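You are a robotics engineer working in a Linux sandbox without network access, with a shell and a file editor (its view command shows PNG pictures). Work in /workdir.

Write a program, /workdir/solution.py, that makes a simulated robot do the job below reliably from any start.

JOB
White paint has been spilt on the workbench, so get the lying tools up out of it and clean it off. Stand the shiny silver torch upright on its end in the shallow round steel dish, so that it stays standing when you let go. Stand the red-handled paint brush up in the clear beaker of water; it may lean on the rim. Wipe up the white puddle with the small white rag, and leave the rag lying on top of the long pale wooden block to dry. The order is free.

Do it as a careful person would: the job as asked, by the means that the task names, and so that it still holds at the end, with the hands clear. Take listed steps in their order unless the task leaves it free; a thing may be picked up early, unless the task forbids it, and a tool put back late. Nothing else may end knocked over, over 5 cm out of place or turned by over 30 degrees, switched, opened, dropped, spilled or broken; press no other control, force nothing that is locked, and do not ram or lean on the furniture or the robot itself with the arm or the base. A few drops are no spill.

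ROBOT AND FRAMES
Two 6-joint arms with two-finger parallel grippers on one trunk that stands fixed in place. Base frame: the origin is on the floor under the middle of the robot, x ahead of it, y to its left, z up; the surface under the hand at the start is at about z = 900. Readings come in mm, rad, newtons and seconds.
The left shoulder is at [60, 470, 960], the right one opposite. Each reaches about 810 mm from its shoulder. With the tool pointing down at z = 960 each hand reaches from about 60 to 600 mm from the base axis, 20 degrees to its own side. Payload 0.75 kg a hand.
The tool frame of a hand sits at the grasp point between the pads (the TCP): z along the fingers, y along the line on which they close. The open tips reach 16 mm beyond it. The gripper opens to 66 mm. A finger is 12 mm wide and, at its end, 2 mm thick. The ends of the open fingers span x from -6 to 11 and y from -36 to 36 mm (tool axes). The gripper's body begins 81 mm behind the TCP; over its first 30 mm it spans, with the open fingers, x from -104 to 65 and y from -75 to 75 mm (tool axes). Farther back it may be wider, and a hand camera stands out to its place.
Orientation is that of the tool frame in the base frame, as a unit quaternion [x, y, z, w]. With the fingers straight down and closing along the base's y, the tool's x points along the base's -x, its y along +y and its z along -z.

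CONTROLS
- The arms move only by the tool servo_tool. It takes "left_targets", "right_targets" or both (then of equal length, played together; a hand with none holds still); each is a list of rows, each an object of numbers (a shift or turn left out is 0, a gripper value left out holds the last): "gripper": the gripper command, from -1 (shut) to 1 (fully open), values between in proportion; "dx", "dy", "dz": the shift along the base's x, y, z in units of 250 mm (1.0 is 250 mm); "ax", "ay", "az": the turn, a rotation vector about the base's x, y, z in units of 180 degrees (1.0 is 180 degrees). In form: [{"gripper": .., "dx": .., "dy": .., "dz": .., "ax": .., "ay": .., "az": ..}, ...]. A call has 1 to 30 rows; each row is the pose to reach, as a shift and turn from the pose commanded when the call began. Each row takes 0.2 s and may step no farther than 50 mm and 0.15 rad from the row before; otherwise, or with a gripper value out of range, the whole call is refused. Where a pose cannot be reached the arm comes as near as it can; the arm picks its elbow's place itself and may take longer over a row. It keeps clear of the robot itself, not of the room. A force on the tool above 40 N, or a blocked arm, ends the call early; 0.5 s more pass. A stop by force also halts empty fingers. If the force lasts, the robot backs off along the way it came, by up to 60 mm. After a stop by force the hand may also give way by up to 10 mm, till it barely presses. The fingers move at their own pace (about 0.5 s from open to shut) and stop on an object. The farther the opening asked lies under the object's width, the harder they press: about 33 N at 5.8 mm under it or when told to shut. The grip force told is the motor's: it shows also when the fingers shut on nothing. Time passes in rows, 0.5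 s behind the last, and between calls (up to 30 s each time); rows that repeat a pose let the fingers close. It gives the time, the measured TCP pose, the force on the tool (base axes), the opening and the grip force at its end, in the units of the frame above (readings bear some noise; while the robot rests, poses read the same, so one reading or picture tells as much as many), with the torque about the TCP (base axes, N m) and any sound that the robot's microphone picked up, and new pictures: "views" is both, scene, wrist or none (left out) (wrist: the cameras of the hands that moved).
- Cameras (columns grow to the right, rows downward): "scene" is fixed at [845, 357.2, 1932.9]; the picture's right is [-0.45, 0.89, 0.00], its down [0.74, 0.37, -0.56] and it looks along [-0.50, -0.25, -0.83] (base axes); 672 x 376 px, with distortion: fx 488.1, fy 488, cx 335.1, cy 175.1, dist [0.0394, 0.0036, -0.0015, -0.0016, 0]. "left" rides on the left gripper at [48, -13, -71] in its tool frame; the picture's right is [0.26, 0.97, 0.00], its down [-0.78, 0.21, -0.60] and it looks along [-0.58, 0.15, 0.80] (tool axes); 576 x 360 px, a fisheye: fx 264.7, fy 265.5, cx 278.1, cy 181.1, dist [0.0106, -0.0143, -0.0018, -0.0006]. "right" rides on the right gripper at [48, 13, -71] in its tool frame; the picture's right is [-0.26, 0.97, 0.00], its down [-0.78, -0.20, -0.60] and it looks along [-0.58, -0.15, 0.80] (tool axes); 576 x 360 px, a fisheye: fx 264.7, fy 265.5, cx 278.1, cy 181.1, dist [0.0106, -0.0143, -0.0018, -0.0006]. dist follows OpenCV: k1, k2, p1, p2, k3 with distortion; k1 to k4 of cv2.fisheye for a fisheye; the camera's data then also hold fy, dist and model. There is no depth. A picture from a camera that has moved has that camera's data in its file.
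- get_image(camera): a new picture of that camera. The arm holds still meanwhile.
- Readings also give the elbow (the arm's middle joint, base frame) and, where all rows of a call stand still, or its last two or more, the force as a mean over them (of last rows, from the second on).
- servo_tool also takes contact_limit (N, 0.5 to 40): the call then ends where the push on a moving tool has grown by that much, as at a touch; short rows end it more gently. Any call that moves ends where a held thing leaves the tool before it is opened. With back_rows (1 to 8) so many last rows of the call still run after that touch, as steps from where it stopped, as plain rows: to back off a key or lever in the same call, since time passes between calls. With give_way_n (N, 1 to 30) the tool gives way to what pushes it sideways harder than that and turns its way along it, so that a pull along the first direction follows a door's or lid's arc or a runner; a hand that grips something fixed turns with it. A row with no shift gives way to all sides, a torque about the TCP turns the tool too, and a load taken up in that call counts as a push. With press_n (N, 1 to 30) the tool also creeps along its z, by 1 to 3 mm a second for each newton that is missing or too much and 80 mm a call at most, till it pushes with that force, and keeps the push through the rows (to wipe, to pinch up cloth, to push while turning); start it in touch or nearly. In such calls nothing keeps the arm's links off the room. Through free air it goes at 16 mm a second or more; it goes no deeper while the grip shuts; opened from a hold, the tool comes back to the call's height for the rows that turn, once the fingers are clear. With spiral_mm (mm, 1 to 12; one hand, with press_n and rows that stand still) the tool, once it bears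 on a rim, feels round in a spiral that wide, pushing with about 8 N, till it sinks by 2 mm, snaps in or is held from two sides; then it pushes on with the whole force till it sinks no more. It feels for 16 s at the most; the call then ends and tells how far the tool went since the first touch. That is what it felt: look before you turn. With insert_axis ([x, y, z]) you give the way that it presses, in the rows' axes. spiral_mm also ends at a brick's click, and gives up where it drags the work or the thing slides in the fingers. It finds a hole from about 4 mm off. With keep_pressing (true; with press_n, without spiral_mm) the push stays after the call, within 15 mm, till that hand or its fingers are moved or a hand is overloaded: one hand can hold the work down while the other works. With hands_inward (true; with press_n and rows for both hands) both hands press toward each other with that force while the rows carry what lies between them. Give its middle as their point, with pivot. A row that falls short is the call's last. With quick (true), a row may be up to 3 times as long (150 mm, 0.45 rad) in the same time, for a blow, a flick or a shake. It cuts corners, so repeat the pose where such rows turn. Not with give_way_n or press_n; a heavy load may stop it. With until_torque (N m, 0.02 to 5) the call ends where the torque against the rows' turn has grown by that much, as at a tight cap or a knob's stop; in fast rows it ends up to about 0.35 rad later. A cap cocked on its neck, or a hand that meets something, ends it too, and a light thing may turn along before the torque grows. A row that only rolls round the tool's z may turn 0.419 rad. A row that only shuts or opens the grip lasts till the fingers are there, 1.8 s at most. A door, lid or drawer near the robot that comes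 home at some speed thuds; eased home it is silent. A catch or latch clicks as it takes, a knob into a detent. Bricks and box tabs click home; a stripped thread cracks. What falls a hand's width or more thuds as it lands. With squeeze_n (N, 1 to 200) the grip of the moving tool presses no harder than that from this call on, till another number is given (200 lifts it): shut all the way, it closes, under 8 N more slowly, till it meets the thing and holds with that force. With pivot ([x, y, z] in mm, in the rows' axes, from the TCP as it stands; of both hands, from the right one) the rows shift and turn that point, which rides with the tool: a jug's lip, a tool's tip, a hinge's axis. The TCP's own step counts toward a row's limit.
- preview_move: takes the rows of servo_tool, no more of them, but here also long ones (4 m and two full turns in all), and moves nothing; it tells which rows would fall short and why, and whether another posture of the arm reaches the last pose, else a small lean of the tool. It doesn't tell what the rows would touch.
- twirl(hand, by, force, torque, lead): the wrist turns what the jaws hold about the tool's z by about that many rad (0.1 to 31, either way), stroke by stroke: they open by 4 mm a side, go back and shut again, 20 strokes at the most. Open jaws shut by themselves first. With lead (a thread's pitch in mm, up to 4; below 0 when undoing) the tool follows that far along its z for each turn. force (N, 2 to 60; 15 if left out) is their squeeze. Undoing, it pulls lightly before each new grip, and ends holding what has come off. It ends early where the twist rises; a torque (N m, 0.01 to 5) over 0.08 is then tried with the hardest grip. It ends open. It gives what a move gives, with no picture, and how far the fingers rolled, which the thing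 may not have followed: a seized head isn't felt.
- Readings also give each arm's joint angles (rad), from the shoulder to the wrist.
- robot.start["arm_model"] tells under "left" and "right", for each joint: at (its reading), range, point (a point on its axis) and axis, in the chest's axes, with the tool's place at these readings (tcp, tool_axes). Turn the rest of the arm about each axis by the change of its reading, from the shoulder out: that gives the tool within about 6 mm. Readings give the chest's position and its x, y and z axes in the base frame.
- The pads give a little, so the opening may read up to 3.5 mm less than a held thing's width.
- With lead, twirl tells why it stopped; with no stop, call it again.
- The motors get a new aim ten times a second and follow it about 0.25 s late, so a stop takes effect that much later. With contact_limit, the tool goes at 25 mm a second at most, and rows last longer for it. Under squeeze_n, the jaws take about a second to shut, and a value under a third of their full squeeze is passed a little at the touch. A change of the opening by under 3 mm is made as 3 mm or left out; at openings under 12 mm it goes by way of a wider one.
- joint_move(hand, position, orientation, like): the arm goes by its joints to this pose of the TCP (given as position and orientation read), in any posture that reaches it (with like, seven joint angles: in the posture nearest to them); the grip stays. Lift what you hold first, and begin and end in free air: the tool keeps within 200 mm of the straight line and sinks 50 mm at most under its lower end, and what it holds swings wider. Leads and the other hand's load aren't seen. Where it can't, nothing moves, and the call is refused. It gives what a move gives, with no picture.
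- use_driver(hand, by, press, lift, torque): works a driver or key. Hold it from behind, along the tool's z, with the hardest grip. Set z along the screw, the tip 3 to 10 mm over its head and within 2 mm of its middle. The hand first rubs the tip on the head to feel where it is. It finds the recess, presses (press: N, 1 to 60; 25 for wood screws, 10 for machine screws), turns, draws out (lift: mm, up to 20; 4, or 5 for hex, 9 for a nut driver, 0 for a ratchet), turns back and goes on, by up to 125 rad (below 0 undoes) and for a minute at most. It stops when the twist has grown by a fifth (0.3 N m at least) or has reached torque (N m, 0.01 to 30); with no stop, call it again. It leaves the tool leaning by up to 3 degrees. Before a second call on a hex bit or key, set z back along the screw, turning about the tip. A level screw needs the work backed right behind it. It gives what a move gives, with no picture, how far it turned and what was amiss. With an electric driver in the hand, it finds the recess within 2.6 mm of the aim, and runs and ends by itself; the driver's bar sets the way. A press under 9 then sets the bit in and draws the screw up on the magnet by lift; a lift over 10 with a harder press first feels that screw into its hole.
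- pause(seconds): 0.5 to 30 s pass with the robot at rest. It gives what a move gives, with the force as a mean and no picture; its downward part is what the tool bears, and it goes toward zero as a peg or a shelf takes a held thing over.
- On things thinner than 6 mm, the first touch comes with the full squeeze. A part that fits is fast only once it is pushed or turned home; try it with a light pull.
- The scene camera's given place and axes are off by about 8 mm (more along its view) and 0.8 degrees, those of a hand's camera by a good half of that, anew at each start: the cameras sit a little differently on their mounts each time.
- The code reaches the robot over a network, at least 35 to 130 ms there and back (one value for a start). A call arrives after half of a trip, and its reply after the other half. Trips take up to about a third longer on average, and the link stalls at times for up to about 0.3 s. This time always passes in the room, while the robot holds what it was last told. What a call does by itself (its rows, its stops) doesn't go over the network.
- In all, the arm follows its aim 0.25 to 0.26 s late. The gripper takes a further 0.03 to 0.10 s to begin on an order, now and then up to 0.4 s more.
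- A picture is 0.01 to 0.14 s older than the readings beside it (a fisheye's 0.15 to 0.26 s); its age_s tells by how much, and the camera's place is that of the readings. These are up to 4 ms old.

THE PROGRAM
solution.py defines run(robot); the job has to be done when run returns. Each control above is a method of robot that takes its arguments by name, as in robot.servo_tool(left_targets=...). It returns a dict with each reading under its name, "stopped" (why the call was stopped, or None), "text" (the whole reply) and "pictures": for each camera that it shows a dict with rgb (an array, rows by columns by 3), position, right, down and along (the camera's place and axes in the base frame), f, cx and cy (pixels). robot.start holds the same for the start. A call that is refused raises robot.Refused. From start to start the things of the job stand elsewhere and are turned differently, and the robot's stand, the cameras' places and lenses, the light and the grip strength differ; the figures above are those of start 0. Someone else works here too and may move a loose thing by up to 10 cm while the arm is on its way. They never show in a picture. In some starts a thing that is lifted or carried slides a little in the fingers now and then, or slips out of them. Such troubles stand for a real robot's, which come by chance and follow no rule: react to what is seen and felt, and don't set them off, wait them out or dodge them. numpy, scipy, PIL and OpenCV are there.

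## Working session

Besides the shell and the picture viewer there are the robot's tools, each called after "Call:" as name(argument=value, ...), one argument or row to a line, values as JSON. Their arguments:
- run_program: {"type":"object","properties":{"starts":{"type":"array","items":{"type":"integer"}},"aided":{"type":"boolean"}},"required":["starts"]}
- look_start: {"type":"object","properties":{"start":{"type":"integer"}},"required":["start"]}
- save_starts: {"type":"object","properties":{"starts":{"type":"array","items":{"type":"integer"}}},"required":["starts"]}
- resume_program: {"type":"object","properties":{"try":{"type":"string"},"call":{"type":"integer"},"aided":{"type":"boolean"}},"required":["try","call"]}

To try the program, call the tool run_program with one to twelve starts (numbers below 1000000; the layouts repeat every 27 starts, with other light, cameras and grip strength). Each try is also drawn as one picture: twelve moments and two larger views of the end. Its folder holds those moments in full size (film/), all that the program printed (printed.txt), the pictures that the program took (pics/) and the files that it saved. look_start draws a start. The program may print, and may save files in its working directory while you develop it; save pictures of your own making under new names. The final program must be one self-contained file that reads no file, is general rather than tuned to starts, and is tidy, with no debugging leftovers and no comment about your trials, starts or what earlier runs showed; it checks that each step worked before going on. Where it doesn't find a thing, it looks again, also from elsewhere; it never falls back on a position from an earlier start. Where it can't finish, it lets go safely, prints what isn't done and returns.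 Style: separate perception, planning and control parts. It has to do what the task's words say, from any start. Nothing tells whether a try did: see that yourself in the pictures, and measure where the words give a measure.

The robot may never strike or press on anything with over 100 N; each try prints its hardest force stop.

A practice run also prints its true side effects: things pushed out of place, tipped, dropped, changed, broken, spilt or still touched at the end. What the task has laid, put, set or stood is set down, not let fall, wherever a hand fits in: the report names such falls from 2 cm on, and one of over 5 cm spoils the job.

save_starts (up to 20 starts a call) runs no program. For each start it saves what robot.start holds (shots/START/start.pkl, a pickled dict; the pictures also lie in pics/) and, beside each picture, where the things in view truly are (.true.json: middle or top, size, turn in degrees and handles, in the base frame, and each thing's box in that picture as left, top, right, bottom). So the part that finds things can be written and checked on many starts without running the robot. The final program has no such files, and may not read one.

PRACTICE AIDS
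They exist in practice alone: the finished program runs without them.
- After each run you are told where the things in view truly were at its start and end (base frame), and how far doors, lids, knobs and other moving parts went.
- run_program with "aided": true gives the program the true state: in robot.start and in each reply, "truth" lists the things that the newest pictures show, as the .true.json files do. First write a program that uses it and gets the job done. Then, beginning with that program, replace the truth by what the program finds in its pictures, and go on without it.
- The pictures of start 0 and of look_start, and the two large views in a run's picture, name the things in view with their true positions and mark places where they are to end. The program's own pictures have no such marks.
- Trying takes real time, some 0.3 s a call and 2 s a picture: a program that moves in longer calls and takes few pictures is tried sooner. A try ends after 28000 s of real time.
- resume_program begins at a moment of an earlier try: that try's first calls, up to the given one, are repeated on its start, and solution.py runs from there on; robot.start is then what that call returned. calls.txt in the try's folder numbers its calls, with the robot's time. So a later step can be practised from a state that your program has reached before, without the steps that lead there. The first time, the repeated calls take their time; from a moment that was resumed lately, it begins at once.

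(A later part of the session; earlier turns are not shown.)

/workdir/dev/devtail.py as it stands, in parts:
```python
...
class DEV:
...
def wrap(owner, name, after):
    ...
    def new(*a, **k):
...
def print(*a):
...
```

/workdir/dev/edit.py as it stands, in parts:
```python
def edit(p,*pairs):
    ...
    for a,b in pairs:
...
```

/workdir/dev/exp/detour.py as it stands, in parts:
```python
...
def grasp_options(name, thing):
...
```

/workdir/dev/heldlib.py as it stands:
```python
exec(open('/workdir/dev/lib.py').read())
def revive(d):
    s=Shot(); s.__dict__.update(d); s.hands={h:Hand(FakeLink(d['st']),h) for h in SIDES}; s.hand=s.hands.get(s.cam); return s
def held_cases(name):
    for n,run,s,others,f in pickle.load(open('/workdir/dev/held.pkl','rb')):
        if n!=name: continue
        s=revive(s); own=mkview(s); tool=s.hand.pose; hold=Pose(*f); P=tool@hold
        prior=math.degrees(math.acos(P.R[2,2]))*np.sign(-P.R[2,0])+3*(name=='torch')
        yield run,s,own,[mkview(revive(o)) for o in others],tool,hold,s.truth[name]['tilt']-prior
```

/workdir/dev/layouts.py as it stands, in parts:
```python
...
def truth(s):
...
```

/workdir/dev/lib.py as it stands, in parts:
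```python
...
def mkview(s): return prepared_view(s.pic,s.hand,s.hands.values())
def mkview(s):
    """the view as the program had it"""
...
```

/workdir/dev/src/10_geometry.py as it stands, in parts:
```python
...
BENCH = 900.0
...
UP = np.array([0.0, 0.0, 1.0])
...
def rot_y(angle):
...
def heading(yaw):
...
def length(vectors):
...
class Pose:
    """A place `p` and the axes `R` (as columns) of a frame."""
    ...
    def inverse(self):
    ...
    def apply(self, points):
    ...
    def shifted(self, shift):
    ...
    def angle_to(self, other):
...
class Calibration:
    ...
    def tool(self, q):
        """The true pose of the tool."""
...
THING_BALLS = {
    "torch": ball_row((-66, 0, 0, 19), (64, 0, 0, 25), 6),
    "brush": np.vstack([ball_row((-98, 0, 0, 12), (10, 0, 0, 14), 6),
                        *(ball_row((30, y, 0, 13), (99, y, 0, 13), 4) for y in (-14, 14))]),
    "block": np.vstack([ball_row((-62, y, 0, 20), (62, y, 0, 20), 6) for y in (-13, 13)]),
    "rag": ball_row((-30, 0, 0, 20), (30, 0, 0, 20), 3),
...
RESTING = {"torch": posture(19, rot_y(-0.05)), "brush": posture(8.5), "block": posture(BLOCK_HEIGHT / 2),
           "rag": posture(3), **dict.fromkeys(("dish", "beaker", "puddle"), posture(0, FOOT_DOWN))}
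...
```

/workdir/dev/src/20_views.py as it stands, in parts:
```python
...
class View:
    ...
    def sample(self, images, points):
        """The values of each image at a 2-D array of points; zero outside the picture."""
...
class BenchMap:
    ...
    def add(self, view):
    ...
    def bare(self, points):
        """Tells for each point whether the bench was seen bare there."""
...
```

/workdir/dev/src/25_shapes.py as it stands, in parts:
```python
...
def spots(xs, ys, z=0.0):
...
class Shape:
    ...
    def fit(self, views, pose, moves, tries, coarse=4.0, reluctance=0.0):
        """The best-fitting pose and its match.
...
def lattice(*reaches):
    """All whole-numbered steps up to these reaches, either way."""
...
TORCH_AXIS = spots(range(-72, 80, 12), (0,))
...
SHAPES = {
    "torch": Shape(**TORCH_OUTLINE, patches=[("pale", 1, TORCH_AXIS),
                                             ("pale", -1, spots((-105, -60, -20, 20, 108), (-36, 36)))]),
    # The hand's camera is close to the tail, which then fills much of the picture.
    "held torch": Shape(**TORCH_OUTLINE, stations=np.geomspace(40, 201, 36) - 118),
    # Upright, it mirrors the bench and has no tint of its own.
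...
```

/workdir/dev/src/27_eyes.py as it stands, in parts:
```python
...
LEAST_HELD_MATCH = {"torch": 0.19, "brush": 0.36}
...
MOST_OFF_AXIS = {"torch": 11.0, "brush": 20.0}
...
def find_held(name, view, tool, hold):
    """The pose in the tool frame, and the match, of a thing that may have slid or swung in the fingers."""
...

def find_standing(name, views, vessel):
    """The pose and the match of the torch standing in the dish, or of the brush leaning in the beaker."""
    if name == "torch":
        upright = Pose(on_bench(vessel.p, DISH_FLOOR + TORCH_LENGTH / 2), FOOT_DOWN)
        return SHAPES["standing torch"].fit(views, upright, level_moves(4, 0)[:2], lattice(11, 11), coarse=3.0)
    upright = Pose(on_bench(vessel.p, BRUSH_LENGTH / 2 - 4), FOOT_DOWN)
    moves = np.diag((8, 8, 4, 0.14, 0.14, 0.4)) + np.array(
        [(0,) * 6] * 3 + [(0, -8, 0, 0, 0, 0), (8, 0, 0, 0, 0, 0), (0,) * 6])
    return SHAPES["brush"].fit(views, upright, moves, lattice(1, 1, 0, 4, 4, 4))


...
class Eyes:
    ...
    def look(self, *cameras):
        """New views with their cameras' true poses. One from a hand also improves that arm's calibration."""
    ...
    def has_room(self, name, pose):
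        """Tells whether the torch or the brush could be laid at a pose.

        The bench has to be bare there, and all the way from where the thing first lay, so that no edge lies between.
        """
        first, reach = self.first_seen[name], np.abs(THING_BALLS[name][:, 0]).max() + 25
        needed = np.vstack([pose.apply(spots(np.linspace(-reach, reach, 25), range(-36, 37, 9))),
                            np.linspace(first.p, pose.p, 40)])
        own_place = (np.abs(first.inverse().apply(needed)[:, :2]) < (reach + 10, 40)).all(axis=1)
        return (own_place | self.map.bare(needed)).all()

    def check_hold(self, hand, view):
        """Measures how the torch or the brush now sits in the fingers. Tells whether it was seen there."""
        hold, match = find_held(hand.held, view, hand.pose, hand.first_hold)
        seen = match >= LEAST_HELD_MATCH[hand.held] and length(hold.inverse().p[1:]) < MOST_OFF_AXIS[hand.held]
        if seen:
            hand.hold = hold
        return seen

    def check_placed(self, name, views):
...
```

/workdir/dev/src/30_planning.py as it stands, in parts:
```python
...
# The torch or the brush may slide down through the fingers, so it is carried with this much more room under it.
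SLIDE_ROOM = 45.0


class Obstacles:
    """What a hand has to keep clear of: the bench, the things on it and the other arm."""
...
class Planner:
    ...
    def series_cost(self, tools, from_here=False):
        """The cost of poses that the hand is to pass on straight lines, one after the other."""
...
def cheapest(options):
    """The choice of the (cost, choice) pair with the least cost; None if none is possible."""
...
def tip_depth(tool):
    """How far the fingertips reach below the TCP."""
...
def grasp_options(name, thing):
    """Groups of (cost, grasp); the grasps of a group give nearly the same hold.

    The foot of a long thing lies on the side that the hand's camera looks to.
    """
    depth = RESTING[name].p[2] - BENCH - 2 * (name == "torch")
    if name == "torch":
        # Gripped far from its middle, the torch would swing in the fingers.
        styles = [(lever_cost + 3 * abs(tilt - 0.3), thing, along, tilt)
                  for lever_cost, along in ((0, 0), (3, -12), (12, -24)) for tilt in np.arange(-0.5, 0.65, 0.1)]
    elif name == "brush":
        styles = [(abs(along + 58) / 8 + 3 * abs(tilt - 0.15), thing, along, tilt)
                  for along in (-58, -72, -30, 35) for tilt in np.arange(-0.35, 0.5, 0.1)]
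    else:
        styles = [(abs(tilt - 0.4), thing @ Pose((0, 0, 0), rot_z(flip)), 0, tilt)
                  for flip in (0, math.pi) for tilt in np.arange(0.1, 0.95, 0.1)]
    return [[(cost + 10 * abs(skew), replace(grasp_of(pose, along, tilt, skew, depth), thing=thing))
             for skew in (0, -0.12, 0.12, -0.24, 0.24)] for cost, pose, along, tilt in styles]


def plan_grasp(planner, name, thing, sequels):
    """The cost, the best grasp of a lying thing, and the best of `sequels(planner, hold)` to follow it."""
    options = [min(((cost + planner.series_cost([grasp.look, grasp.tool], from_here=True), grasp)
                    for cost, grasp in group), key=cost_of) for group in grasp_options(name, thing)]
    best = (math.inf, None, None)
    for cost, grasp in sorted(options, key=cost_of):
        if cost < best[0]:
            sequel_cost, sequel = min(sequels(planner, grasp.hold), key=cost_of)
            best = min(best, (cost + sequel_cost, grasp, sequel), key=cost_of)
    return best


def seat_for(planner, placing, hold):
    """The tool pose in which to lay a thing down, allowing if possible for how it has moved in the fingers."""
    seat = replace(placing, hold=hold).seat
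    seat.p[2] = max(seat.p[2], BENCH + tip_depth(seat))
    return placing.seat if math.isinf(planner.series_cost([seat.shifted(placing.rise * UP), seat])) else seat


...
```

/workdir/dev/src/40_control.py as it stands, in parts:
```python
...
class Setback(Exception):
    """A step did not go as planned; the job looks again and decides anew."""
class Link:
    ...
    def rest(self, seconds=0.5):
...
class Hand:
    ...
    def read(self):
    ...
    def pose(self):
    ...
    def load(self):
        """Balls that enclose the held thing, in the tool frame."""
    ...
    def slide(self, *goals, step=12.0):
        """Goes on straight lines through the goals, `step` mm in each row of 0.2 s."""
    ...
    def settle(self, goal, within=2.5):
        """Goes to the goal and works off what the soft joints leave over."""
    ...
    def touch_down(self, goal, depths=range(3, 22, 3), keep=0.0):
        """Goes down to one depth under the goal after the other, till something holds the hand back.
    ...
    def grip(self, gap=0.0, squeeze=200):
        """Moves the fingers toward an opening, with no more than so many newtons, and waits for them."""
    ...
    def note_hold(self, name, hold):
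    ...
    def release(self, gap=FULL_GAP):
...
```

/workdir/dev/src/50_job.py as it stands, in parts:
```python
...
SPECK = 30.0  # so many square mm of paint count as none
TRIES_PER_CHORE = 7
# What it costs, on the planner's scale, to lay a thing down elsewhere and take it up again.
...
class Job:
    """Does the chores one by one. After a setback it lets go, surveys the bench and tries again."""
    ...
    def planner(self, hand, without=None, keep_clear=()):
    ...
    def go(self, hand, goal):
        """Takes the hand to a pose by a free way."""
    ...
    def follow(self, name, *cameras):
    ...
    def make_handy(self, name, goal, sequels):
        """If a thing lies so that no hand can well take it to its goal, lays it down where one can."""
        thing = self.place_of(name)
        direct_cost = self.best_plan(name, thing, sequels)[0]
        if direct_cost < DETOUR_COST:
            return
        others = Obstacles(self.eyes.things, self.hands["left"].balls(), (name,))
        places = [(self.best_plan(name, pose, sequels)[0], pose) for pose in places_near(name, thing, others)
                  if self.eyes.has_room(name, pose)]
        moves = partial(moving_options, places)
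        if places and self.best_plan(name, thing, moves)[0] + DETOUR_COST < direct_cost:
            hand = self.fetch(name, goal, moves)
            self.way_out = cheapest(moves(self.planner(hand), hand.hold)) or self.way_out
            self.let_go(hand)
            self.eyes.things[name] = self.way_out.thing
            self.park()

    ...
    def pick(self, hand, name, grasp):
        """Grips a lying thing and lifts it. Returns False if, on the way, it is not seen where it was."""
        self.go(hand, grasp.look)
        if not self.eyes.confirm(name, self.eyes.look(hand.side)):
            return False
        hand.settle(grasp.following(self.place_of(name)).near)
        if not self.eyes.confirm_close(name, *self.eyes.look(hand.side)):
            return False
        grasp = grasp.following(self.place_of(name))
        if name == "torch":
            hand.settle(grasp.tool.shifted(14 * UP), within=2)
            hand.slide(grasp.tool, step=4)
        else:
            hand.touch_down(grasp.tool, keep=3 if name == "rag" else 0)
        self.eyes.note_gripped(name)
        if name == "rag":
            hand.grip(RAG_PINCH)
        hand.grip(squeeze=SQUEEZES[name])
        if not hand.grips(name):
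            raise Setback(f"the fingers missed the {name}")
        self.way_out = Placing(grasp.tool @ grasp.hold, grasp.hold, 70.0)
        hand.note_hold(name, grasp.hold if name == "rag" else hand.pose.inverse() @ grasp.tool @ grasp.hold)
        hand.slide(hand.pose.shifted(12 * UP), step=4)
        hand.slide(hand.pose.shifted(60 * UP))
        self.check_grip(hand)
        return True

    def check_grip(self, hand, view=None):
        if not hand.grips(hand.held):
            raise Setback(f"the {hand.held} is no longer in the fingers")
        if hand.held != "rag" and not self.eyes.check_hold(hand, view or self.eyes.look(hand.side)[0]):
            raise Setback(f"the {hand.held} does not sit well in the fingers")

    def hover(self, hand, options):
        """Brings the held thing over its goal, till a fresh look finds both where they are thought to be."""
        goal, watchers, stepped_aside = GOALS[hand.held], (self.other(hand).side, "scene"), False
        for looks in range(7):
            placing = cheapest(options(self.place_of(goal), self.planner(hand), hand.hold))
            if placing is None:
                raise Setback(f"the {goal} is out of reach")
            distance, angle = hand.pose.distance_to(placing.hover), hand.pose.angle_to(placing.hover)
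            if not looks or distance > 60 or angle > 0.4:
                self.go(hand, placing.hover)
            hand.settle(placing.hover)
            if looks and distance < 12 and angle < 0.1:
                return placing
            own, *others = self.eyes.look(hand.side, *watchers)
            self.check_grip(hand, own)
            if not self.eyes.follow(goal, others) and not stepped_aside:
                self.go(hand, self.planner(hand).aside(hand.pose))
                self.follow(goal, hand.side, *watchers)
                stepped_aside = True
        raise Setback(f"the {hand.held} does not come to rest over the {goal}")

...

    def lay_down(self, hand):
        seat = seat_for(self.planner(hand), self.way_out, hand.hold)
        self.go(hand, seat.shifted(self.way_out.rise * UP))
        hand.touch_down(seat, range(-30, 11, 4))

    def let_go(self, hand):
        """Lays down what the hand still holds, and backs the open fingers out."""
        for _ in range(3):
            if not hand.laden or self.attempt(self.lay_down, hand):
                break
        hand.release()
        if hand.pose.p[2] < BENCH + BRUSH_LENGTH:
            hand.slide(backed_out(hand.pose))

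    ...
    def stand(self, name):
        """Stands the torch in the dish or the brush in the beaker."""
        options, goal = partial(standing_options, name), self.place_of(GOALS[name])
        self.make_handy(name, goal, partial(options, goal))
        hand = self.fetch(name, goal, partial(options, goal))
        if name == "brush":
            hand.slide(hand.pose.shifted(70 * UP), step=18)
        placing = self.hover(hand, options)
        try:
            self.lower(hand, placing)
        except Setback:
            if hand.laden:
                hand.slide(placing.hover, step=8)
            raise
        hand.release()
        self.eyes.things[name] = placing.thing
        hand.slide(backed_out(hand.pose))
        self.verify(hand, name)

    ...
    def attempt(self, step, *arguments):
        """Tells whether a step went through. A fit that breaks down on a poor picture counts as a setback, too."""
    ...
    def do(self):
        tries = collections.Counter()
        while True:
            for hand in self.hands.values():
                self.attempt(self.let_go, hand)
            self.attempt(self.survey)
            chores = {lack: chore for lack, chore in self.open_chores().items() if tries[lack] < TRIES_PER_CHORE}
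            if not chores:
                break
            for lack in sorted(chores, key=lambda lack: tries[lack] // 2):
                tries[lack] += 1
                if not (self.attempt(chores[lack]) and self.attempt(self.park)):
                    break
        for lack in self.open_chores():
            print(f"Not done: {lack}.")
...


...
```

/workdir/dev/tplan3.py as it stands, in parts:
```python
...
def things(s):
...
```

```bash
cd /workdir; cat > /tmp/t53.py <<'E'
exec(open('/workdir/dev/heldlib.py').read())
from multiprocessing import Pool
cases=[c for c in pickle.load(open('/workdir/dev/held2.pkl','rb')) if c[0]=='torch' and len(c[3])==2]
def one(k):
    name,run,s,others,f,note=cases[k]
    s=revive(s); own=mkview(s); tool=s.hand.pose; hold=Pose(*f)
    vs=[]
    for o in others:
        o=revive(o); o.ex=dict(o.ex,holds={}); vs.append(mkview(o))
    out=[]
    for a in (0,0.6,1.2,1.8):
        thing=tool@Pose((0,0,0),rot_y(a))@hold; x,y,z=tool.R.T
        shifts=[(*shift,0,0,0) for shift in (4*thing.R[:,0],3*np.cross(thing.R[:,0],y),2*y)]
        turns=[(*np.cross(turn,thing.p-tool.p),*turn) for turn in (0.05*y,)]
        out.append([SHAPES['standing torch'].fit([v],thing,np.array(shifts+turns),lattice(6,2,1,6),coarse=2.0,reluctance=0.004)[1] for v in vs])
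    vis=[float(np.mean(v.sample([v.free],(tool@hold).apply(TORCH_AXIS)[None])[0])) for v in vs]
    return run,s.i,np.array(out).T,vis
cv2.setNumThreads(1)
with Pool(2) as p: R=p.map(one,range(len(cases)))
for r in R: print(r[0],r[1],'hand',r[2][0].round(2).tolist(),'%.1f'%r[3][0],'scene',r[2][1].round(2).tolist(),'%.1f'%r[3][1])
E
time python /tmp/t53.py
```

```text
040_start44 44 hand [0.27, 0.1, 0.09, 0.06] 0.6 scene [0.31, 0.18, 0.14, 0.14] 1.0
040_start45 41 hand [0.3, 0.11, 0.1, 0.03] 0.7 scene [0.22, 0.19, 0.09, 0.04] 0.9
040_start46 40 hand [0.23, 0.11, 0.1, 0.06] 0.6 scene [0.22, 0.08, 0.06, 0.07] 0.3
040_start47 41 hand [0.28, 0.1, 0.07, 0.05] 0.5 scene [0.09, 0.06, 0.04, 0.09] 0.7
040_start48 76 hand [0.23, 0.09, 0.07, 0.03] 0.2 scene [0.24, 0.21, 0.12, 0.06] 0.9
040_start49 40 hand [0.26, 0.12, 0.06, 0.07] 0.6 scene [0.32, 0.08, 0.04, 0.05] 0.3
041_start45 41 hand [0.3, 0.11, 0.1, 0.03] 0.7 scene [0.22, 0.19, 0.09, 0.04] 0.9
042_start45 41 hand [0.3, 0.11, 0.1, 0.03] 0.7 scene [0.22, 0.19, 0.09, 0.04] 0.9
043_start45 41 hand [0.3, 0.11, 0.1, 0.03] 0.7 scene [0.22, 0.19, 0.09, 0.04] 0.9
044_start45 42 hand [0.25, 0.07, 0.07, 0.05] 0.4 scene [0.14, 0.14, 0.07, 0.06] 0.8
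044_start50 42 hand [0.26, 0.08, 0.09, 0.02] 0.2 scene [0.1, 0.1, 0.09, 0.03] 0.6
044_start51 43 hand [0.16, 0.04, 0.05, 0.06] 0.2 scene [0.13, 0.1, 0.05, 0.04] 0.5
044_start52 50 hand [0.28, 0.13, 0.07, 0.05] 0.7 scene [0.25, 0.11, 0.06, 0.13] 0.4
044_start52 55 hand [0.27, 0.14, 0.08, 0.08] 0.7 scene [0.22, 0.14, 0.05, 0.13] 0.4
044_start53 50 hand [0.2, 0.16, 0.13, 0.04] 0.3 scene [0.25, 0.23, 0.05, 0.07] 0.5
045_start43 383 hand [0.34, 0.14, 0.07, 0.07] 0.6 scene [0.26, 0.05, 0.0, 0.09] 0.1
045_start43 388 hand [0.33, 0.11, 0.04, 0.05] 0.7 scene [0.28, 0.08, 0.0, 0.03] 0.1
045_start54 41 hand [0.32, 0.12, 0.04, 0.09] 0.6 scene [0.14, 0.08, 0.06, 0.07] 0.5
045_start55 87 hand [0.34, 0.11, 0.05, 0.1] 0.6 scene [0.33, 0.2, 0.03, 0.03] 0.5
045_start57 50 hand [0.32, 0.13, 0.02, 0.05] 0.6 scene [0.31, 0.1, 0.02, 0.03] 0.3
045_start58 42 hand [0.33, 0.11, 0.05, 0.1] 0.7 scene [0.36, 0.1, 0.04, 0.04] 0.5
045_start58 48 hand [0.36, 0.18, 0.03, 0.09] 0.7 scene [0.35, 0.09, 0.03, 0.04] 0.5
045_start59 41 hand [0.32, 0.13, 0.02, 0.06] 0.6 scene [0.35, 0.04, 0.02, 0.08] 0.4
045_start59 46 hand [0.33, 0.13, 0.02, 0.03] 0.6 scene [0.35, 0.07, 0.03, 0.07] 0.3
046_start60 41 hand [0.23, 0.09, 0.08, 0.03] 0.4 scene [0.18, 0.12, 0.08, 0.04] 0.5
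046_start61 43 hand [0.36, 0.15, 0.06, 0.08] 0.7 scene [0.27, 0.07, 0.04, 0.01] 0.3
046_start62 44 hand [0.2, 0.1, 0.03, 0.04] 0.1 scene [0.18, 0.1, 0.09, 0.07] 0.9
046_start62 50 hand [0.15, 0.1, 0.04, 0.02] 0.1 scene [0.2, 0.09, 0.09, 0.05] 0.9
046_start63 43 hand [0.31, 0.15, 0.07, 0.08] 0.5 scene [0.2, 0.21, 0.15, 0.11] 0.5
046_start64 42 hand [0.33, 0.14, 0.07, 0.06] 0.7 scene [0.3, 0.07, 0.08, 0.09] 0.4
046_start65 42 hand [0.25, 0.09, 0.02, 0.07] 0.8 scene [0.28, 0.29, 0.14, 0.09] 0.4
047_start66 42 hand [0.17, 0.07, 0.07, 0.08] 0.5 scene [0.13, 0.06, 0.12, 0.05] 0.9
047_start67 41 hand [0.34, 0.11, 0.1, 0.14] 0.6 scene [0.19, 0.19, 0.19, 0.19] 0.5
047_start68 44 hand [0.34, 0.12, 0.03, 0.12] 0.7 scene [0.15, 0.13, 0.04, 0.05] 0.8
047_start69 97 hand [0.32, 0.13, 0.05, 0.07] 0.7 scene [0.16, 0.13, 0.05, 0.07] 0.7
047_start70 43 hand [0.35, 0.14, 0.05, 0.07] 0.6 scene [0.17, 0.11, 0.15, 0.15] 1.0
047_start71 42 hand [0.33, 0.13, 0.04, 0.09] 0.7 scene [0.35, 0.09, 0.02, 0.05] 0.6
048_start71 84 hand [0.1, 0.09, 0.1, 0.18] 0.6 scene [0.12, 0.08, 0.26, 0.27] 0.5
048_start72 45 hand [0.27, 0.12, 0.03, 0.06] 0.6 scene [0.12, 0.11, 0.05, 0.05] 0.4
048_start73 41 hand [0.33, 0.1, 0.06, 0.08] 0.7 scene [0.09, 0.07, 0.01, 0.03] 0.1
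048_start75 40 hand [0.26, 0.13, 0.05, 0.07] 0.7 scene [0.22, 0.12, 0.06, 0.11] 0.4
048_start76 40 hand [0.28, 0.15, 0.05, 0.07] 0.6 scene [0.2, 0.11, 0.09, 0.09] 0.4
real	0m26.201s
user	0m45.955s
sys	0m0.301s
```

```bash
cd /workdir; cp -r dev/src /tmp/src_048; cat > /tmp/e1.py <<'E'
exec(open('/workdir/dev/edit.py').read())
edit('27',
('''def find_standing(name, views, vessel):''',
'''def torch_hangs(views, tool, hold):
    """Tells whether the views fit the torch better swung far round in the fingers, its head hanging down."""
    as_gripped, *swung = (sum(find_held("torch", view, tool, Pose((0, 0, 0), rot_y(swing)) @ hold)[1] for view in views)
                          for swing in (0, 1.0, 1.8))
    return max(swung) > as_gripped + 0.1


def find_standing(name, views, vessel):'''),
('''        The bench has to be bare there, and all the way from where the thing first lay, so that no edge lies between.
        """
        first, reach = self.first_seen[name], np.abs(THING_BALLS[name][:, 0]).max() + 25
        needed = np.vstack([pose.apply(spots(np.linspace(-reach, reach, 25), range(-36, 37, 9))),
                            np.linspace(first.p, pose.p, 40)])
        own_place = (np.abs(first.inverse().apply(needed)[:, :2]) < (reach + 10, 40)).all(axis=1)
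        return (own_place | self.map.bare(needed)).all()
''',
'''        The place has to be bare, and to lie between places where things have rested, so that it is on the bench.
        """
        first, reach = self.first_seen[name], np.abs(THING_BALLS[name][:, 0]).max() + 25
        needed = pose.apply(spots(np.linspace(-reach, reach, 25), range(-36, 37, 9)))
        own_place = (np.abs(first.inverse().apply(needed)[:, :2]) < (reach + 10, 40)).all(axis=1)
        rested = cv2.convexHull(np.float32([seen.p[:2] for seen in [self.things[name], *self.first_seen.values()]]))
        return (own_place | self.map.bare(needed)).all() and cv2.pointPolygonTest(rested, tuple(pose.p[:2]), True) > -5
'''),
('''    def check_hold(self, hand, view):
        """Measures how the torch or the brush now sits in the fingers. Tells whether it was seen there."""
        hold, match = find_held(hand.held, view, hand.pose, hand.first_hold)
        seen = match >= LEAST_HELD_MATCH[hand.held] and length(hold.inverse().p[1:]) < MOST_OFF_AXIS[hand.held]
        if seen:
            hand.hold = hold
        return seen
''',
'''    def check_hold(self, hand, views):
        """Measures how the torch or the brush now sits in the fingers. Tells whether it still sits well.

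        The first view is the hand's own.
        """
        hold, match = find_held(hand.held, views[0], hand.pose, hand.first_hold)
        if (match < LEAST_HELD_MATCH[hand.held] or length(hold.inverse().p[1:]) > MOST_OFF_AXIS[hand.held]
                or hand.held == "torch" and torch_hangs(views, hand.pose, hand.first_hold)):
            return False
        hand.hold = hold
        return True
'''))
edit('30',
('''SLIDE_ROOM = 45.0
''','''SLIDE_ROOM = 45.0
# How far each thing is lifted straight up before it is carried off.
LIFTS = {"torch": 72.0, "brush": 140.0, "rag": 72.0}
'''),
('''    depth = RESTING[name].p[2] - BENCH - 2 * (name == "torch")
''','''    depth = RESTING[name].p[2] - BENCH
'''),
('''    options = [min(((cost + planner.series_cost([grasp.look, grasp.tool], from_here=True), grasp)
                    for cost, grasp in group), key=cost_of) for group in grasp_options(name, thing)]
''','''    def way_cost(grasp):
        return planner.series_cost([grasp.look, grasp.tool, grasp.tool.shifted(LIFTS[name] * UP)], from_here=True)

    options = [min(((cost + way_cost(grasp), grasp) for cost, grasp in group), key=cost_of)
               for group in grasp_options(name, thing)]
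'''),
('''def seat_for(planner, placing, hold):
    """The tool pose in which to lay a thing down, allowing if possible for how it has moved in the fingers."""
    seat = replace(placing, hold=hold).seat
    seat.p[2] = max(seat.p[2], BENCH + tip_depth(seat))
    return placing.seat if math.isinf(planner.series_cost([seat.shifted(placing.rise * UP), seat])) else seat
''','''def above_seat(planner, placing, overhang):
    """A pose over the seat, if possible so high that the thing may hang down by its `overhang` beyond the grip."""
    poses = [placing.seat.shifted(height * UP) for height in np.linspace(overhang + 15, placing.rise, 4)]
    return next((pose for pose in poses if math.isfinite(planner.cost(pose))), placing.hover)


def tipping_way(placing, overhang, height):
    """Tool poses that tip a hanging thing back over its foot, which touches with the hand `height` over the seat."""
    ahead = heading(placing.thing.yaw) * min(height, height ** 2 / overhang)
    return [placing.seat.shifted(ahead * (1 - math.sin(angle)) + height * math.cos(angle) * UP)
            for angle in np.linspace(0, 1.4, 8)]
'''))
edit('50',
('TRIES_PER_CHORE = 7','TRIES_PER_CHORE = 9'),
('tries[lack] // 2','tries[lack] // 3'),
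('''            self.way_out = cheapest(moves(self.planner(hand), hand.hold)) or self.way_out
            self.let_go(hand)
            self.eyes.things[name] = self.way_out.thing
''','''            placing = cheapest(moves(self.planner(hand), hand.hold)) or self.way_out
            self.lay_down(hand, placing)
            self.let_go(hand)
            self.eyes.things[name] = placing.thing
'''),
('''        if name == "torch":
            hand.settle(grasp.tool.shifted(14 * UP), within=2)
            hand.slide(grasp.tool, step=4)
        else:
            hand.touch_down(grasp.tool, keep=3 if name == "rag" else 0)
''','''        hand.touch_down(grasp.tool, keep=3 if name == "rag" else 0)
        # The jaws centre the thing between them; a miss along it stays.
        miss = hand.pose.inverse().apply(grasp.tool.p) * (1, 0, 1)
'''),
('''        hand.note_hold(name, grasp.hold if name == "rag" else hand.pose.inverse() @ grasp.tool @ grasp.hold)
        hand.slide(hand.pose.shifted(12 * UP), step=4)
        hand.slide(hand.pose.shifted(60 * UP))
        self.check_grip(hand)
        return True

    def check_grip(self, hand, view=None):
''','''        hand.note_hold(name, grasp.hold if name == "rag" else grasp.hold.shifted(miss))
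        hand.slide(hand.pose.shifted(12 * UP), step=4)
        hand.slide(grasp.tool.shifted(70 * UP))
        self.check_grip(hand)
        hand.settle(grasp.tool.shifted(LIFTS[name] * UP), within=15)
        return True

    def check_grip(self, hand, views=None):
'''),
('''self.eyes.check_hold(hand, view or self.eyes.look(hand.side)[0])''','''self.eyes.check_hold(hand, views or self.eyes.look(hand.side))'''),
('''            own, *others = self.eyes.look(hand.side, *watchers)
            self.check_grip(hand, own)
            if not self.eyes.follow(goal, others) and not stepped_aside:''',
'''            views = self.eyes.look(hand.side, *watchers)
            self.check_grip(hand, views)
            if not self.eyes.follow(goal, views[1:]) and not stepped_aside:'''),
('''    def lay_down(self, hand):
        seat = seat_for(self.planner(hand), self.way_out, hand.hold)
        self.go(hand, seat.shifted(self.way_out.rise * UP))
        hand.touch_down(seat, range(-30, 11, 4))
''','''    def lay_down(self, hand, placing):
        """Lays the held thing flat on the bench and opens the fingers. It may have swung and hang in them."""
        seat, overhang = placing.seat, (length(hand.load[:, :3]) + hand.load[:, 3]).max()
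        if length((hand.pose.p - seat.p)[:2]) > 25 or hand.pose.angle_to(seat) > 0.2:
            self.go(hand, above_seat(self.planner(hand), placing, overhang))
        if not hand.touch_down(seat, range(15 - max(round(hand.pose.p[2] - seat.p[2]), 15), 22, 4)):
            raise Setback(f"the {hand.held} does not reach the bench")
        height = hand.pose.p[2] - seat.p[2]
        if height > 15:
            way = tipping_way(placing, overhang, height)
            hand.slide(hand.pose.shifted(10 * UP), way[0].shifted(10 * UP), *way, step=5)
            hand.touch_down(seat)
        hand.release()
'''),
('''self.attempt(self.lay_down, hand):''','''self.attempt(self.lay_down, hand, self.way_out):'''),
('''        if name == "brush":
            hand.slide(hand.pose.shifted(70 * UP), step=18)
        placing = self.hover''','''        placing = self.hover'''))
E
python /tmp/e1.py; cat dev/edit.py; cat dev/build.sh; cat dev/exp/detour.py; cat dev/exp/short.py; cat dev/exp/topple.py
```

```text
def edit(p,*pairs):
    p='/workdir/dev/src/'+[f for f in __import__('os').listdir('/workdir/dev/src') if f.startswith(p)][0]; s=open(p).read()
    for a,b in pairs:
        assert s.count(a)==1,(p,a,s.count(a)); s=s.replace(a,b)
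    open(p,'w').write(s)
#!/bin/bash
# build.sh final | dev [extra.py]
cd /workdir
if [ "$1" = final ]; then cat dev/src/*.py > solution.py; else cat dev/src/*.py dev/devtail.py $2 > solution.py; fi
python -c "import ast;ast.parse(open('solution.py').read())"; python -m pyflakes solution.py 2>/dev/null

DETOUR_COST = -40
_pn, _go, _mh = places_near, grasp_options, Job.make_handy
ALONG = [None]
def places_near(name, thing, obstacles): return [p for p in _pn(name, thing, obstacles) if p.distance_to(thing) > 50 and p.angle_to(thing) > 0.5]
def grasp_options(name, thing):
    groups = _go(name, thing)
    return [g for g in groups if name != 'brush' or abs(g[0][1].hold.inverse().p[0] - ALONG[0]) < 8]
_bp = Job.best_plan
def best_plan(self, name, thing, sequels):
    ALONG[0] = 35 if sequels.func is moving_options else -30
    return _bp(self, name, thing, sequels)
Job.best_plan = best_plan
_oc = Job.open_chores
Job.open_chores = lambda self: {k: v for k, v in _oc(self).items() if 'puddle' not in k}
_hr = Eyes.has_room
def has_room(self, name, pose):
    r = _hr(self, name, pose); DEV.note('room %s %s%s' % (name, r, DEV.versus('x', pose))); return r
Eyes.has_room = has_room
TRIES_PER_CHORE = 3

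WIPING_ROUNDS = 2

_oc = Job.open_chores
Job.open_chores = lambda self: {k: v for k, v in _oc(self).items() if 'torch' in k}
_lower = Job.lower; DONE = []
def lower(self, hand, placing):
    _lower(self, hand, placing)
    if not DONE:
        DONE.append(1)
        foot = placing.thing.apply((83, 0, 0)); k = 1 + int(abs(self.eyes.things['dish'].p[1])) % 2
        hand.slide(hand.pose.shifted(12 * UP), step=4)
        axis = hand.pose.R[:, 1] if k == 0 else np.cross(UP, hand.pose.R[:, 1]) * (1 if k == 1 else -1)
        for a in (0.45, 0.4, -0.45, -0.4):
            T = Pose(foot) @ Pose((0, 0, 0), turn_matrix(a * axis)) @ Pose(-foot) @ hand.pose
            if not math.isinf(self.planner(hand).cost(T)): break
        hand.slide(T, step=6)
Job.lower = lower
wrap(globals(), 'find_toppled', lambda r, views, dish: DEV.note('toppled m%.2f%s' % (r[1], DEV.versus('torch', r[0]))))
```

```bash
cd /workdir; cat > /tmp/e2.py <<'E'
exec(open('/workdir/dev/edit.py').read())
edit('50',
('''        # The jaws centre the thing between them; a miss along it stays.
        miss = hand.pose.inverse().apply(grasp.tool.p) * (1, 0, 1)
''','''        # The jaws centre the thing and the bench sets its depth between them, but a miss along it stays.
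        miss = (grasp.tool.p - hand.pose.p) @ grasp.thing.R[:, 0]
'''),
('grasp.hold.shifted(miss))','grasp.hold @ Pose((miss, 0, 0)))'),
('if height > 15:','if height > 25:'))
E
python /tmp/e2.py
cat > dev/exp/hang.py <<'E'

# the first pick of each long thing is loosened so that it swings
_oc = Job.open_chores
Job.open_chores = lambda self: {k: v for k, v in _oc(self).items() if 'puddle' not in k}
_go, _pick, DONE = grasp_options, Job.pick, set()
def grasp_options(name, thing):
    groups = _go(name, thing)
    return [g for g in groups if name != 'torch' or name in DONE or abs(g[0][1].hold.inverse().p[0] + 12) < 4]
def pick(self, hand, name, grasp):
    r = _pick(self, hand, name, grasp)
    if r and name not in DONE:
        DONE.add(name)
        k = int(self.link.robot.start['right_position'][0] * 10 + self.link.robot.start['left_position'][1] * 10) % 3
        hand.slide(hand.pose.shifted(55 * UP))
        hand.grip(squeeze={'torch': (4, 6, 9), 'brush': (2, 3, 5)}[name][k]); self.link.rest(1.5); hand.grip(squeeze=200)
        self.eyes.look('scene'); DEV.note('HANG %s k%d tilt %s' % (name, k, DEV.truth.get(name, {}).get('tilt')))
    return r
Job.pick = pick
wrap(globals(), 'torch_hangs', lambda r, *a: DEV.note('hangs %s' % r))
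TRIES_PER_CHORE = 3
E
dev/build.sh dev dev/exp/hang.py; python dev/lint.py
```

```text
unused [('run', 1872), ('_', 681)]
1876 lines
```

Call:
run_program(
  starts=[1,4,17,20],
  aided=true,
)

```text
start 1: the program ran to its end; ended at 455 s after 293 calls; force stops 2, the hardest at 47 N; side effects: none; picture: runs/049_start1/film.png
truly, at the start (base frame, mm): torch middle [395.0, 132.0, 922.0], turned 108.0 degrees; steel parts dish middle [609.0, 85.0, 921.0], turned 1.0 degrees; paint brush middle [381.0, -341.0, 908.0], turned 66.0 degrees; water beaker middle [473.0, -156.0, 960.0], turned 17.0 degrees; white rag middle [545.0, 241.0, 903.0], its own corners [[492.0, 257.0, 903.0], [564.0, 193.0, 903.0], [597.0, 223.0, 903.0], [525.0, 287.0, 903.0]], 100% lying open; maple offcut middle [384.0, 408.0, 910.0], turned 1.0 degrees; guitar neck middle [154.0, -771.0, 992.0], turned -21.0 degrees; inner neck holder bar middle [209.0, -807.0, 1020.0], turned to -0.0 degrees (shut 0.0, open 110.0); sanding block middle [578.0, -539.0, 910.0], turned -42.0 degrees; sixth tuning peg middle [-14.0, -662.0, 975.0], turned to 0.0 degrees (shut 0.0, open 360.0); high E guitar string middle [274.0, -824.0, 944.0]; B guitar string middle [250.0, -821.0, 941.0]; outer neck holder bar middle [45.0, -746.0, 980.0], turned to 0.6 degrees (shut 0.0, open 110.0); G guitar string middle [232.0, -815.0, 933.0]; D guitar string middle [227.0, -820.0, 930.0]; A guitar string middle [232.0, -833.0, 932.0]
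truly, at the end (base frame, mm): torch middle [605.0, 86.0, 996.0], turned -43.0 degrees; steel parts dish middle [609.0, 85.0, 921.0], turned 1.0 degrees; paint brush middle [500.0, -150.0, 1002.0], turned -168.0 degrees; water beaker middle [473.0, -156.0, 960.0], turned 17.0 degrees; white rag middle [545.0, 241.0, 903.0], its own corners [[492.0, 257.0, 903.0], [564.0, 193.0, 903.0], [597.0, 223.0, 903.0], [525.0, 287.0, 903.0]], 100% lying open; maple offcut middle [384.0, 408.0, 910.0], turned 1.0 degrees; guitar neck middle [154.0, -771.0, 992.0], turned -21.0 degrees; inner neck holder bar middle [209.0, -807.0, 1020.0], turned to -0.0 degrees (shut 0.0, open 110.0); old bridge plate middle [550.0, 500.0, 906.0], turned -90.0 degrees; sixth tuning peg middle [-14.0, -662.0, 975.0], turned to 0.0 degrees (shut 0.0, open 360.0); sanding block middle [578.0, -539.0, 910.0], turned -42.0 degrees; outer neck holder bar middle [45.0, -746.0, 980.0], turned to 0.6 degrees (shut 0.0, open 110.0); high E guitar string middle [274.0, -824.0, 944.0]; B guitar string middle [250.0, -821.0, 941.0]; G guitar string middle [232.0, -815.0, 933.0]; fifth tuning peg middle [-49.0, -651.0, 966.0], turned to 0.0 degrees (shut 0.0, open 360.0)
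truly, parts that move: inner neck holder bar turns from 0 (shut) to 110 (open) degrees: -0 at the start, -0 to -0 on the way, -0 at the end; sixth tuning peg turns from 0 (shut) to 360 (open) degrees: 0 at the start, 0 to 0 on the way, 0 at the end; outer neck holder bar turns from 0 (shut) to 110 (open) degrees: 0.6 at the start, 0.6 to 0.6 on the way, 0.6 at the end; fifth tuning peg turns from 0 (shut) to 360 (open) degrees: 0 at the start, 0 to 0 on the way, 0 at the end; cleaner start key slides from 0 (shut) to 2 (open) mm: -0 at the start, -0 to -0 on the way, -0 at the end; buffing wheel turns from 0 (shut) to 360 (open) degrees: 0 at the start, 0 to 0 on the way, 0 at the end; multimeter dial turns from 0 (shut) to 180 (open) degrees: 0 at the start, 0 to 0 on the way, 0 at the end; red tool case lid turns from 0 (shut) to 115 (open) degrees: -0 at the start, -0 to -0 on the way, -0 at the end
Setback: the left arm is blocked.
Setback: the brush slipped in the fingers.

start 4: the program ran to its end; ended at 420 s after 282 calls; force stops 0; side effects: none; picture: runs/049_start4/film.png
truly, at the start (base frame, mm): torch middle [360.0, 228.0, 922.0], turned -86.0 degrees; steel parts dish middle [587.0, 100.0, 921.0], turned 78.0 degrees; paint brush middle [410.0, -408.0, 908.0], turned 89.0 degrees; water beaker middle [519.0, -62.0, 960.0], turned 93.0 degrees; white rag middle [545.0, 241.0, 903.0], its own corners [[492.0, 257.0, 903.0], [564.0, 193.0, 903.0], [597.0, 223.0, 903.0], [525.0, 287.0, 903.0]], 100% lying open; maple offcut middle [437.0, 415.0, 910.0], turned 54.0 degrees; guitar neck middle [154.0, -771.0, 992.0], turned -21.0 degrees; inner neck holder bar middle [209.0, -807.0, 1020.0], turned to -0.0 degrees (shut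 0.0, open 110.0); sanding block middle [578.0, -539.0, 910.0], turned -42.0 degrees; sixth tuning peg middle [-14.0, -662.0, 975.0], turned to 0.0 degrees (shut 0.0, open 360.0); high E guitar string middle [274.0, -824.0, 944.0]; B guitar string middle [250.0, -821.0, 941.0]; outer neck holder bar middle [45.0, -746.0, 980.0], turned to 0.6 degrees (shut 0.0, open 110.0); G guitar string middle [232.0, -815.0, 933.0]; D guitar string middle [227.0, -820.0, 930.0]; A guitar string middle [232.0, -833.0, 932.0]
truly, at the end (base frame, mm): torch middle [584.0, 98.0, 996.0], turned -7.0 degrees; steel parts dish middle [587.0, 100.0, 921.0], turned 79.0 degrees; paint brush middle [417.0, -609.0, 908.0], turned -100.0 degrees; water beaker middle [519.0, -62.0, 960.0], turned 93.0 degrees; white rag middle [545.0, 241.0, 903.0], its own corners [[492.0, 257.0, 903.0], [564.0, 193.0, 903.0], [597.0, 223.0, 903.0], [525.0, 287.0, 903.0]], 100% lying open; maple offcut middle [437.0, 415.0, 910.0], turned 54.0 degrees; guitar neck middle [154.0, -771.0, 992.0], turned -21.0 degrees; inner neck holder bar middle [209.0, -807.0, 1020.0], turned to -0.0 degrees (shut 0.0, open 110.0); sixth tuning peg middle [-14.0, -662.0, 975.0], turned to 0.0 degrees (shut 0.0, open 360.0); old bridge plate middle [550.0, 500.0, 906.0], turned -90.0 degrees; outer neck holder bar middle [45.0, -746.0, 980.0], turned to 0.6 degrees (shut 0.0, open 110.0); sanding block middle [578.0, -539.0, 910.0], turned -42.0 degrees; fifth tuning peg middle [-49.0, -651.0, 966.0], turned to 0.0 degrees (shut 0.0, open 360.0); B guitar string middle [250.0, -821.0, 941.0]; high E guitar string middle [274.0, -824.0, 944.0]; G guitar string middle [232.0, -815.0, 933.0]
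truly, parts that move: inner neck holder bar turns from 0 (shut) to 110 (open) degrees: -0 at the start, -0 to -0 on the way, -0 at the end; sixth tuning peg turns from 0 (shut) to 360 (open) degrees: 0 at the start, 0 to 0 on the way, 0 at the end; outer neck holder bar turns from 0 (shut) to 110 (open) degrees: 0.6 at the start, 0.6 to 0.6 on the way, 0.6 at the end; fifth tuning peg turns from 0 (shut) to 360 (open) degrees: 0 at the start, 0 to 0 on the way, 0 at the end; cleaner start key slides from 0 (shut) to 2 (open) mm: -0 at the start, -0 to -0 on the way, -0 at the end; cleaner lid turns from 0 (shut) to 105 (open) degrees: -0 at the start, -0 to -0 on the way, -0 at the end; buffing wheel turns from 0 (shut) to 360 (open) degrees: 0 at the start, 0 to 0 on the way, 0 at the end; multimeter dial turns from 0 (shut) to 180 (open) degrees: 0 at the start, 0 to 0 on the way, 0 at the end
Setback: the torch does not sit well in the fingers.
Setback: the torch does not sit well in the fingers.
Setback: the brush slipped in the fingers.
Setback: the brush slipped in the fingers.
Setback: the brush was not found.
Not done: the brush does not stand in the beaker.

start 17: the program ran to its end; ended at 345 s after 228 calls; force stops 0; side effects: paint brush on the floor; paint brush was dropped, not set down; picture: runs/049_start17/film.png
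truly, at the start (base frame, mm): torch middle [424.0, 138.0, 922.0], turned 16.0 degrees; steel parts dish middle [646.0, 87.0, 921.0], turned 16.0 degrees; paint brush middle [444.0, -400.0, 908.0], turned 87.0 degrees; water beaker middle [547.0, -80.0, 960.0], turned -107.0 degrees; white rag middle [595.0, 241.0, 903.0], its own corners [[542.0, 257.0, 903.0], [614.0, 193.0, 903.0], [647.0, 223.0, 903.0], [575.0, 287.0, 903.0]], 100% lying open; maple offcut middle [464.0, 431.0, 910.0], turned 50.0 degrees; guitar neck middle [204.0, -771.0, 992.0], turned -21.0 degrees; inner neck holder bar middle [259.0, -807.0, 1020.0], turned to -0.0 degrees (shut 0.0, open 110.0); sixth tuning peg middle [36.0, -662.0, 975.0], turned to 0.0 degrees (shut 0.0, open 360.0); outer neck holder bar middle [95.0, -746.0, 980.0], turned to 0.6 degrees (shut 0.0, open 110.0); old bridge plate middle [600.0, 500.0, 906.0], turned -90.0 degrees; G guitar string middle [282.0, -815.0, 933.0]; B guitar string middle [300.0, -821.0, 941.0]; high E guitar string middle [324.0, -824.0, 944.0]; sanding block middle [628.0, -539.0, 910.0], turned -42.0 degrees; D guitar string middle [277.0, -820.0, 930.0]
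truly, at the end (base frame, mm): torch middle [650.0, 87.0, 996.0], turned 179.0 degrees; steel parts dish middle [646.0, 87.0, 921.0], turned 16.0 degrees; paint brush middle [158.0, -659.0, 8.0], turned -172.0 degrees; water beaker middle [547.0, -80.0, 960.0], turned -107.0 degrees; white rag middle [595.0, 241.0, 903.0], its own corners [[542.0, 257.0, 903.0], [614.0, 193.0, 903.0], [647.0, 223.0, 903.0], [575.0, 287.0, 903.0]], 100% lying open; maple offcut middle [464.0, 431.0, 910.0], turned 50.0 degrees; guitar neck middle [204.0, -771.0, 992.0], turned -21.0 degrees; inner neck holder bar middle [259.0, -807.0, 1020.0], turned to -0.0 degrees (shut 0.0, open 110.0); sixth tuning peg middle [36.0, -662.0, 975.0], turned to 0.0 degrees (shut 0.0, open 360.0); outer neck holder bar middle [95.0, -746.0, 980.0], turned to 0.6 degrees (shut 0.0, open 110.0); G guitar string middle [282.0, -815.0, 933.0]; B guitar string middle [300.0, -821.0, 941.0]; high E guitar string middle [324.0, -824.0, 944.0]; D guitar string middle [277.0, -820.0, 930.0]; A guitar string middle [282.0, -833.0, 932.0]
truly, parts that move: inner neck holder bar turns from 0 (shut) to 110 (open) degrees: -0 at the start, -0 to -0 on the way, -0 at the end; sixth tuning peg turns from 0 (shut) to 360 (open) degrees: 0 at the start, 0 to 0 on the way, 0 at the end; outer neck holder bar turns from 0 (shut) to 110 (open) degrees: 0.6 at the start, 0.6 to 0.6 on the way, 0.6 at the end; cleaner start key slides from 0 (shut) to 2 (open) mm: -0 at the start, -0 to -0 on the way, -0 at the end; cleaner lid turns from 0 (shut) to 105 (open) degrees: -0 at the start, -0 to -0 on the way, -0 at the end; buffing wheel turns from 0 (shut) to 360 (open) degrees: 0 at the start, 0 to 0 on the way, 0 at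 the end; kitchen scale tare button slides from 0 (shut) to 2 (open) mm: -0 at the start, -0 to -0 on the way, -0 at the end; screwdriver case lid turns from 0 (shut) to 115 (open) degrees: -0 at the start, -0 to -0 on the way, -0 at the end
Setback: the torch slipped in the fingers.
Setback: the brush slipped in the fingers.
Setback: the brush was not found.
Setback: the brush was not found.
Not done: the brush does not stand in the beaker.

start 20: the program ran to its end; ended at 259 s after 184 calls; force stops 0; side effects: none; picture: runs/049_start20/film.png
truly, at the start (base frame, mm): torch middle [373.0, 124.0, 922.0], turned 65.0 degrees; steel parts dish middle [584.0, 85.0, 921.0], turned 164.0 degrees; paint brush middle [471.0, -291.0, 908.0], turned -159.0 degrees; water beaker middle [510.0, -140.0, 960.0], turned -150.0 degrees; white rag middle [545.0, 241.0, 903.0], its own corners [[492.0, 257.0, 903.0], [564.0, 193.0, 903.0], [597.0, 223.0, 903.0], [525.0, 287.0, 903.0]], 100% lying open; maple offcut middle [461.0, 395.0, 910.0], turned 174.0 degrees; guitar neck middle [154.0, -771.0, 992.0], turned -21.0 degrees; inner neck holder bar middle [209.0, -807.0, 1020.0], turned to -0.0 degrees (shut 0.0, open 110.0); sanding block middle [578.0, -539.0, 910.0], turned -42.0 degrees; sixth tuning peg middle [-14.0, -662.0, 975.0], turned to 0.0 degrees (shut 0.0, open 360.0); high E guitar string middle [274.0, -824.0, 944.0]; B guitar string middle [250.0, -821.0, 941.0]; G guitar string middle [232.0, -815.0, 933.0]; D guitar string middle [227.0, -820.0, 930.0]; A guitar string middle [232.0, -833.0, 932.0]; low E guitar string middle [242.0, -842.0, 934.0]
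truly, at the end (base frame, mm): torch middle [580.0, 91.0, 996.0], turned -56.0 degrees; steel parts dish middle [584.0, 85.0, 921.0], turned 164.0 degrees; paint brush middle [531.0, -124.0, 1002.0], turned -142.0 degrees; water beaker middle [510.0, -140.0, 960.0], turned -150.0 degrees; white rag middle [545.0, 241.0, 903.0], its own corners [[492.0, 257.0, 903.0], [564.0, 193.0, 903.0], [597.0, 223.0, 903.0], [525.0, 287.0, 903.0]], 100% lying open; maple offcut middle [461.0, 395.0, 910.0], turned 174.0 degrees; guitar neck middle [154.0, -771.0, 992.0], turned -21.0 degrees; inner neck holder bar middle [209.0, -807.0, 1020.0], turned to -0.0 degrees (shut 0.0, open 110.0); old bridge plate middle [550.0, 500.0, 906.0], turned -90.0 degrees; sixth tuning peg middle [-14.0, -662.0, 975.0], turned to 0.0 degrees (shut 0.0, open 360.0); outer neck holder bar middle [45.0, -746.0, 980.0], turned to 0.6 degrees (shut 0.0, open 110.0); sanding block middle [578.0, -539.0, 910.0], turned -42.0 degrees; high E guitar string middle [274.0, -824.0, 944.0]; B guitar string middle [250.0, -821.0, 941.0]; fifth tuning peg middle [-49.0, -651.0, 966.0], turned to 0.0 degrees (shut 0.0, open 360.0); G guitar string middle [232.0, -815.0, 933.0]
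truly, parts that move: inner neck holder bar turns from 0 (shut) to 110 (open) degrees: -0 at the start, -0 to -0 on the way, -0 at the end; sixth tuning peg turns from 0 (shut) to 360 (open) degrees: 0 at the start, 0 to 0 on the way, 0 at the end; fifth tuning peg turns from 0 (shut) to 360 (open) degrees: 0 at the start, 0 to 0 on the way, 0 at the end; cleaner start key slides from 0 (shut) to 2 (open) mm: -0 at the start, -0 to -0 on the way, -0 at the end; cleaner lid turns from 0 (shut) to 105 (open) degrees: -0 at the start, -0 to -0 on the way, -0 at the end; buffing wheel turns from 0 (shut) to 360 (open) degrees: 0 at the start, 0 to 0 on the way, 0 at the end; outer neck holder bar turns from 0 (shut) to 110 (open) degrees: 0.6 at the start, 0.6 to 0.6 on the way, 0.6 at the end; kitchen scale tare button slides from 0 (shut) to 2 (open) mm: -0 at the start, -0 to -0 on the way, -0 at the end
Setback: the brush slipped in the fingers.
```

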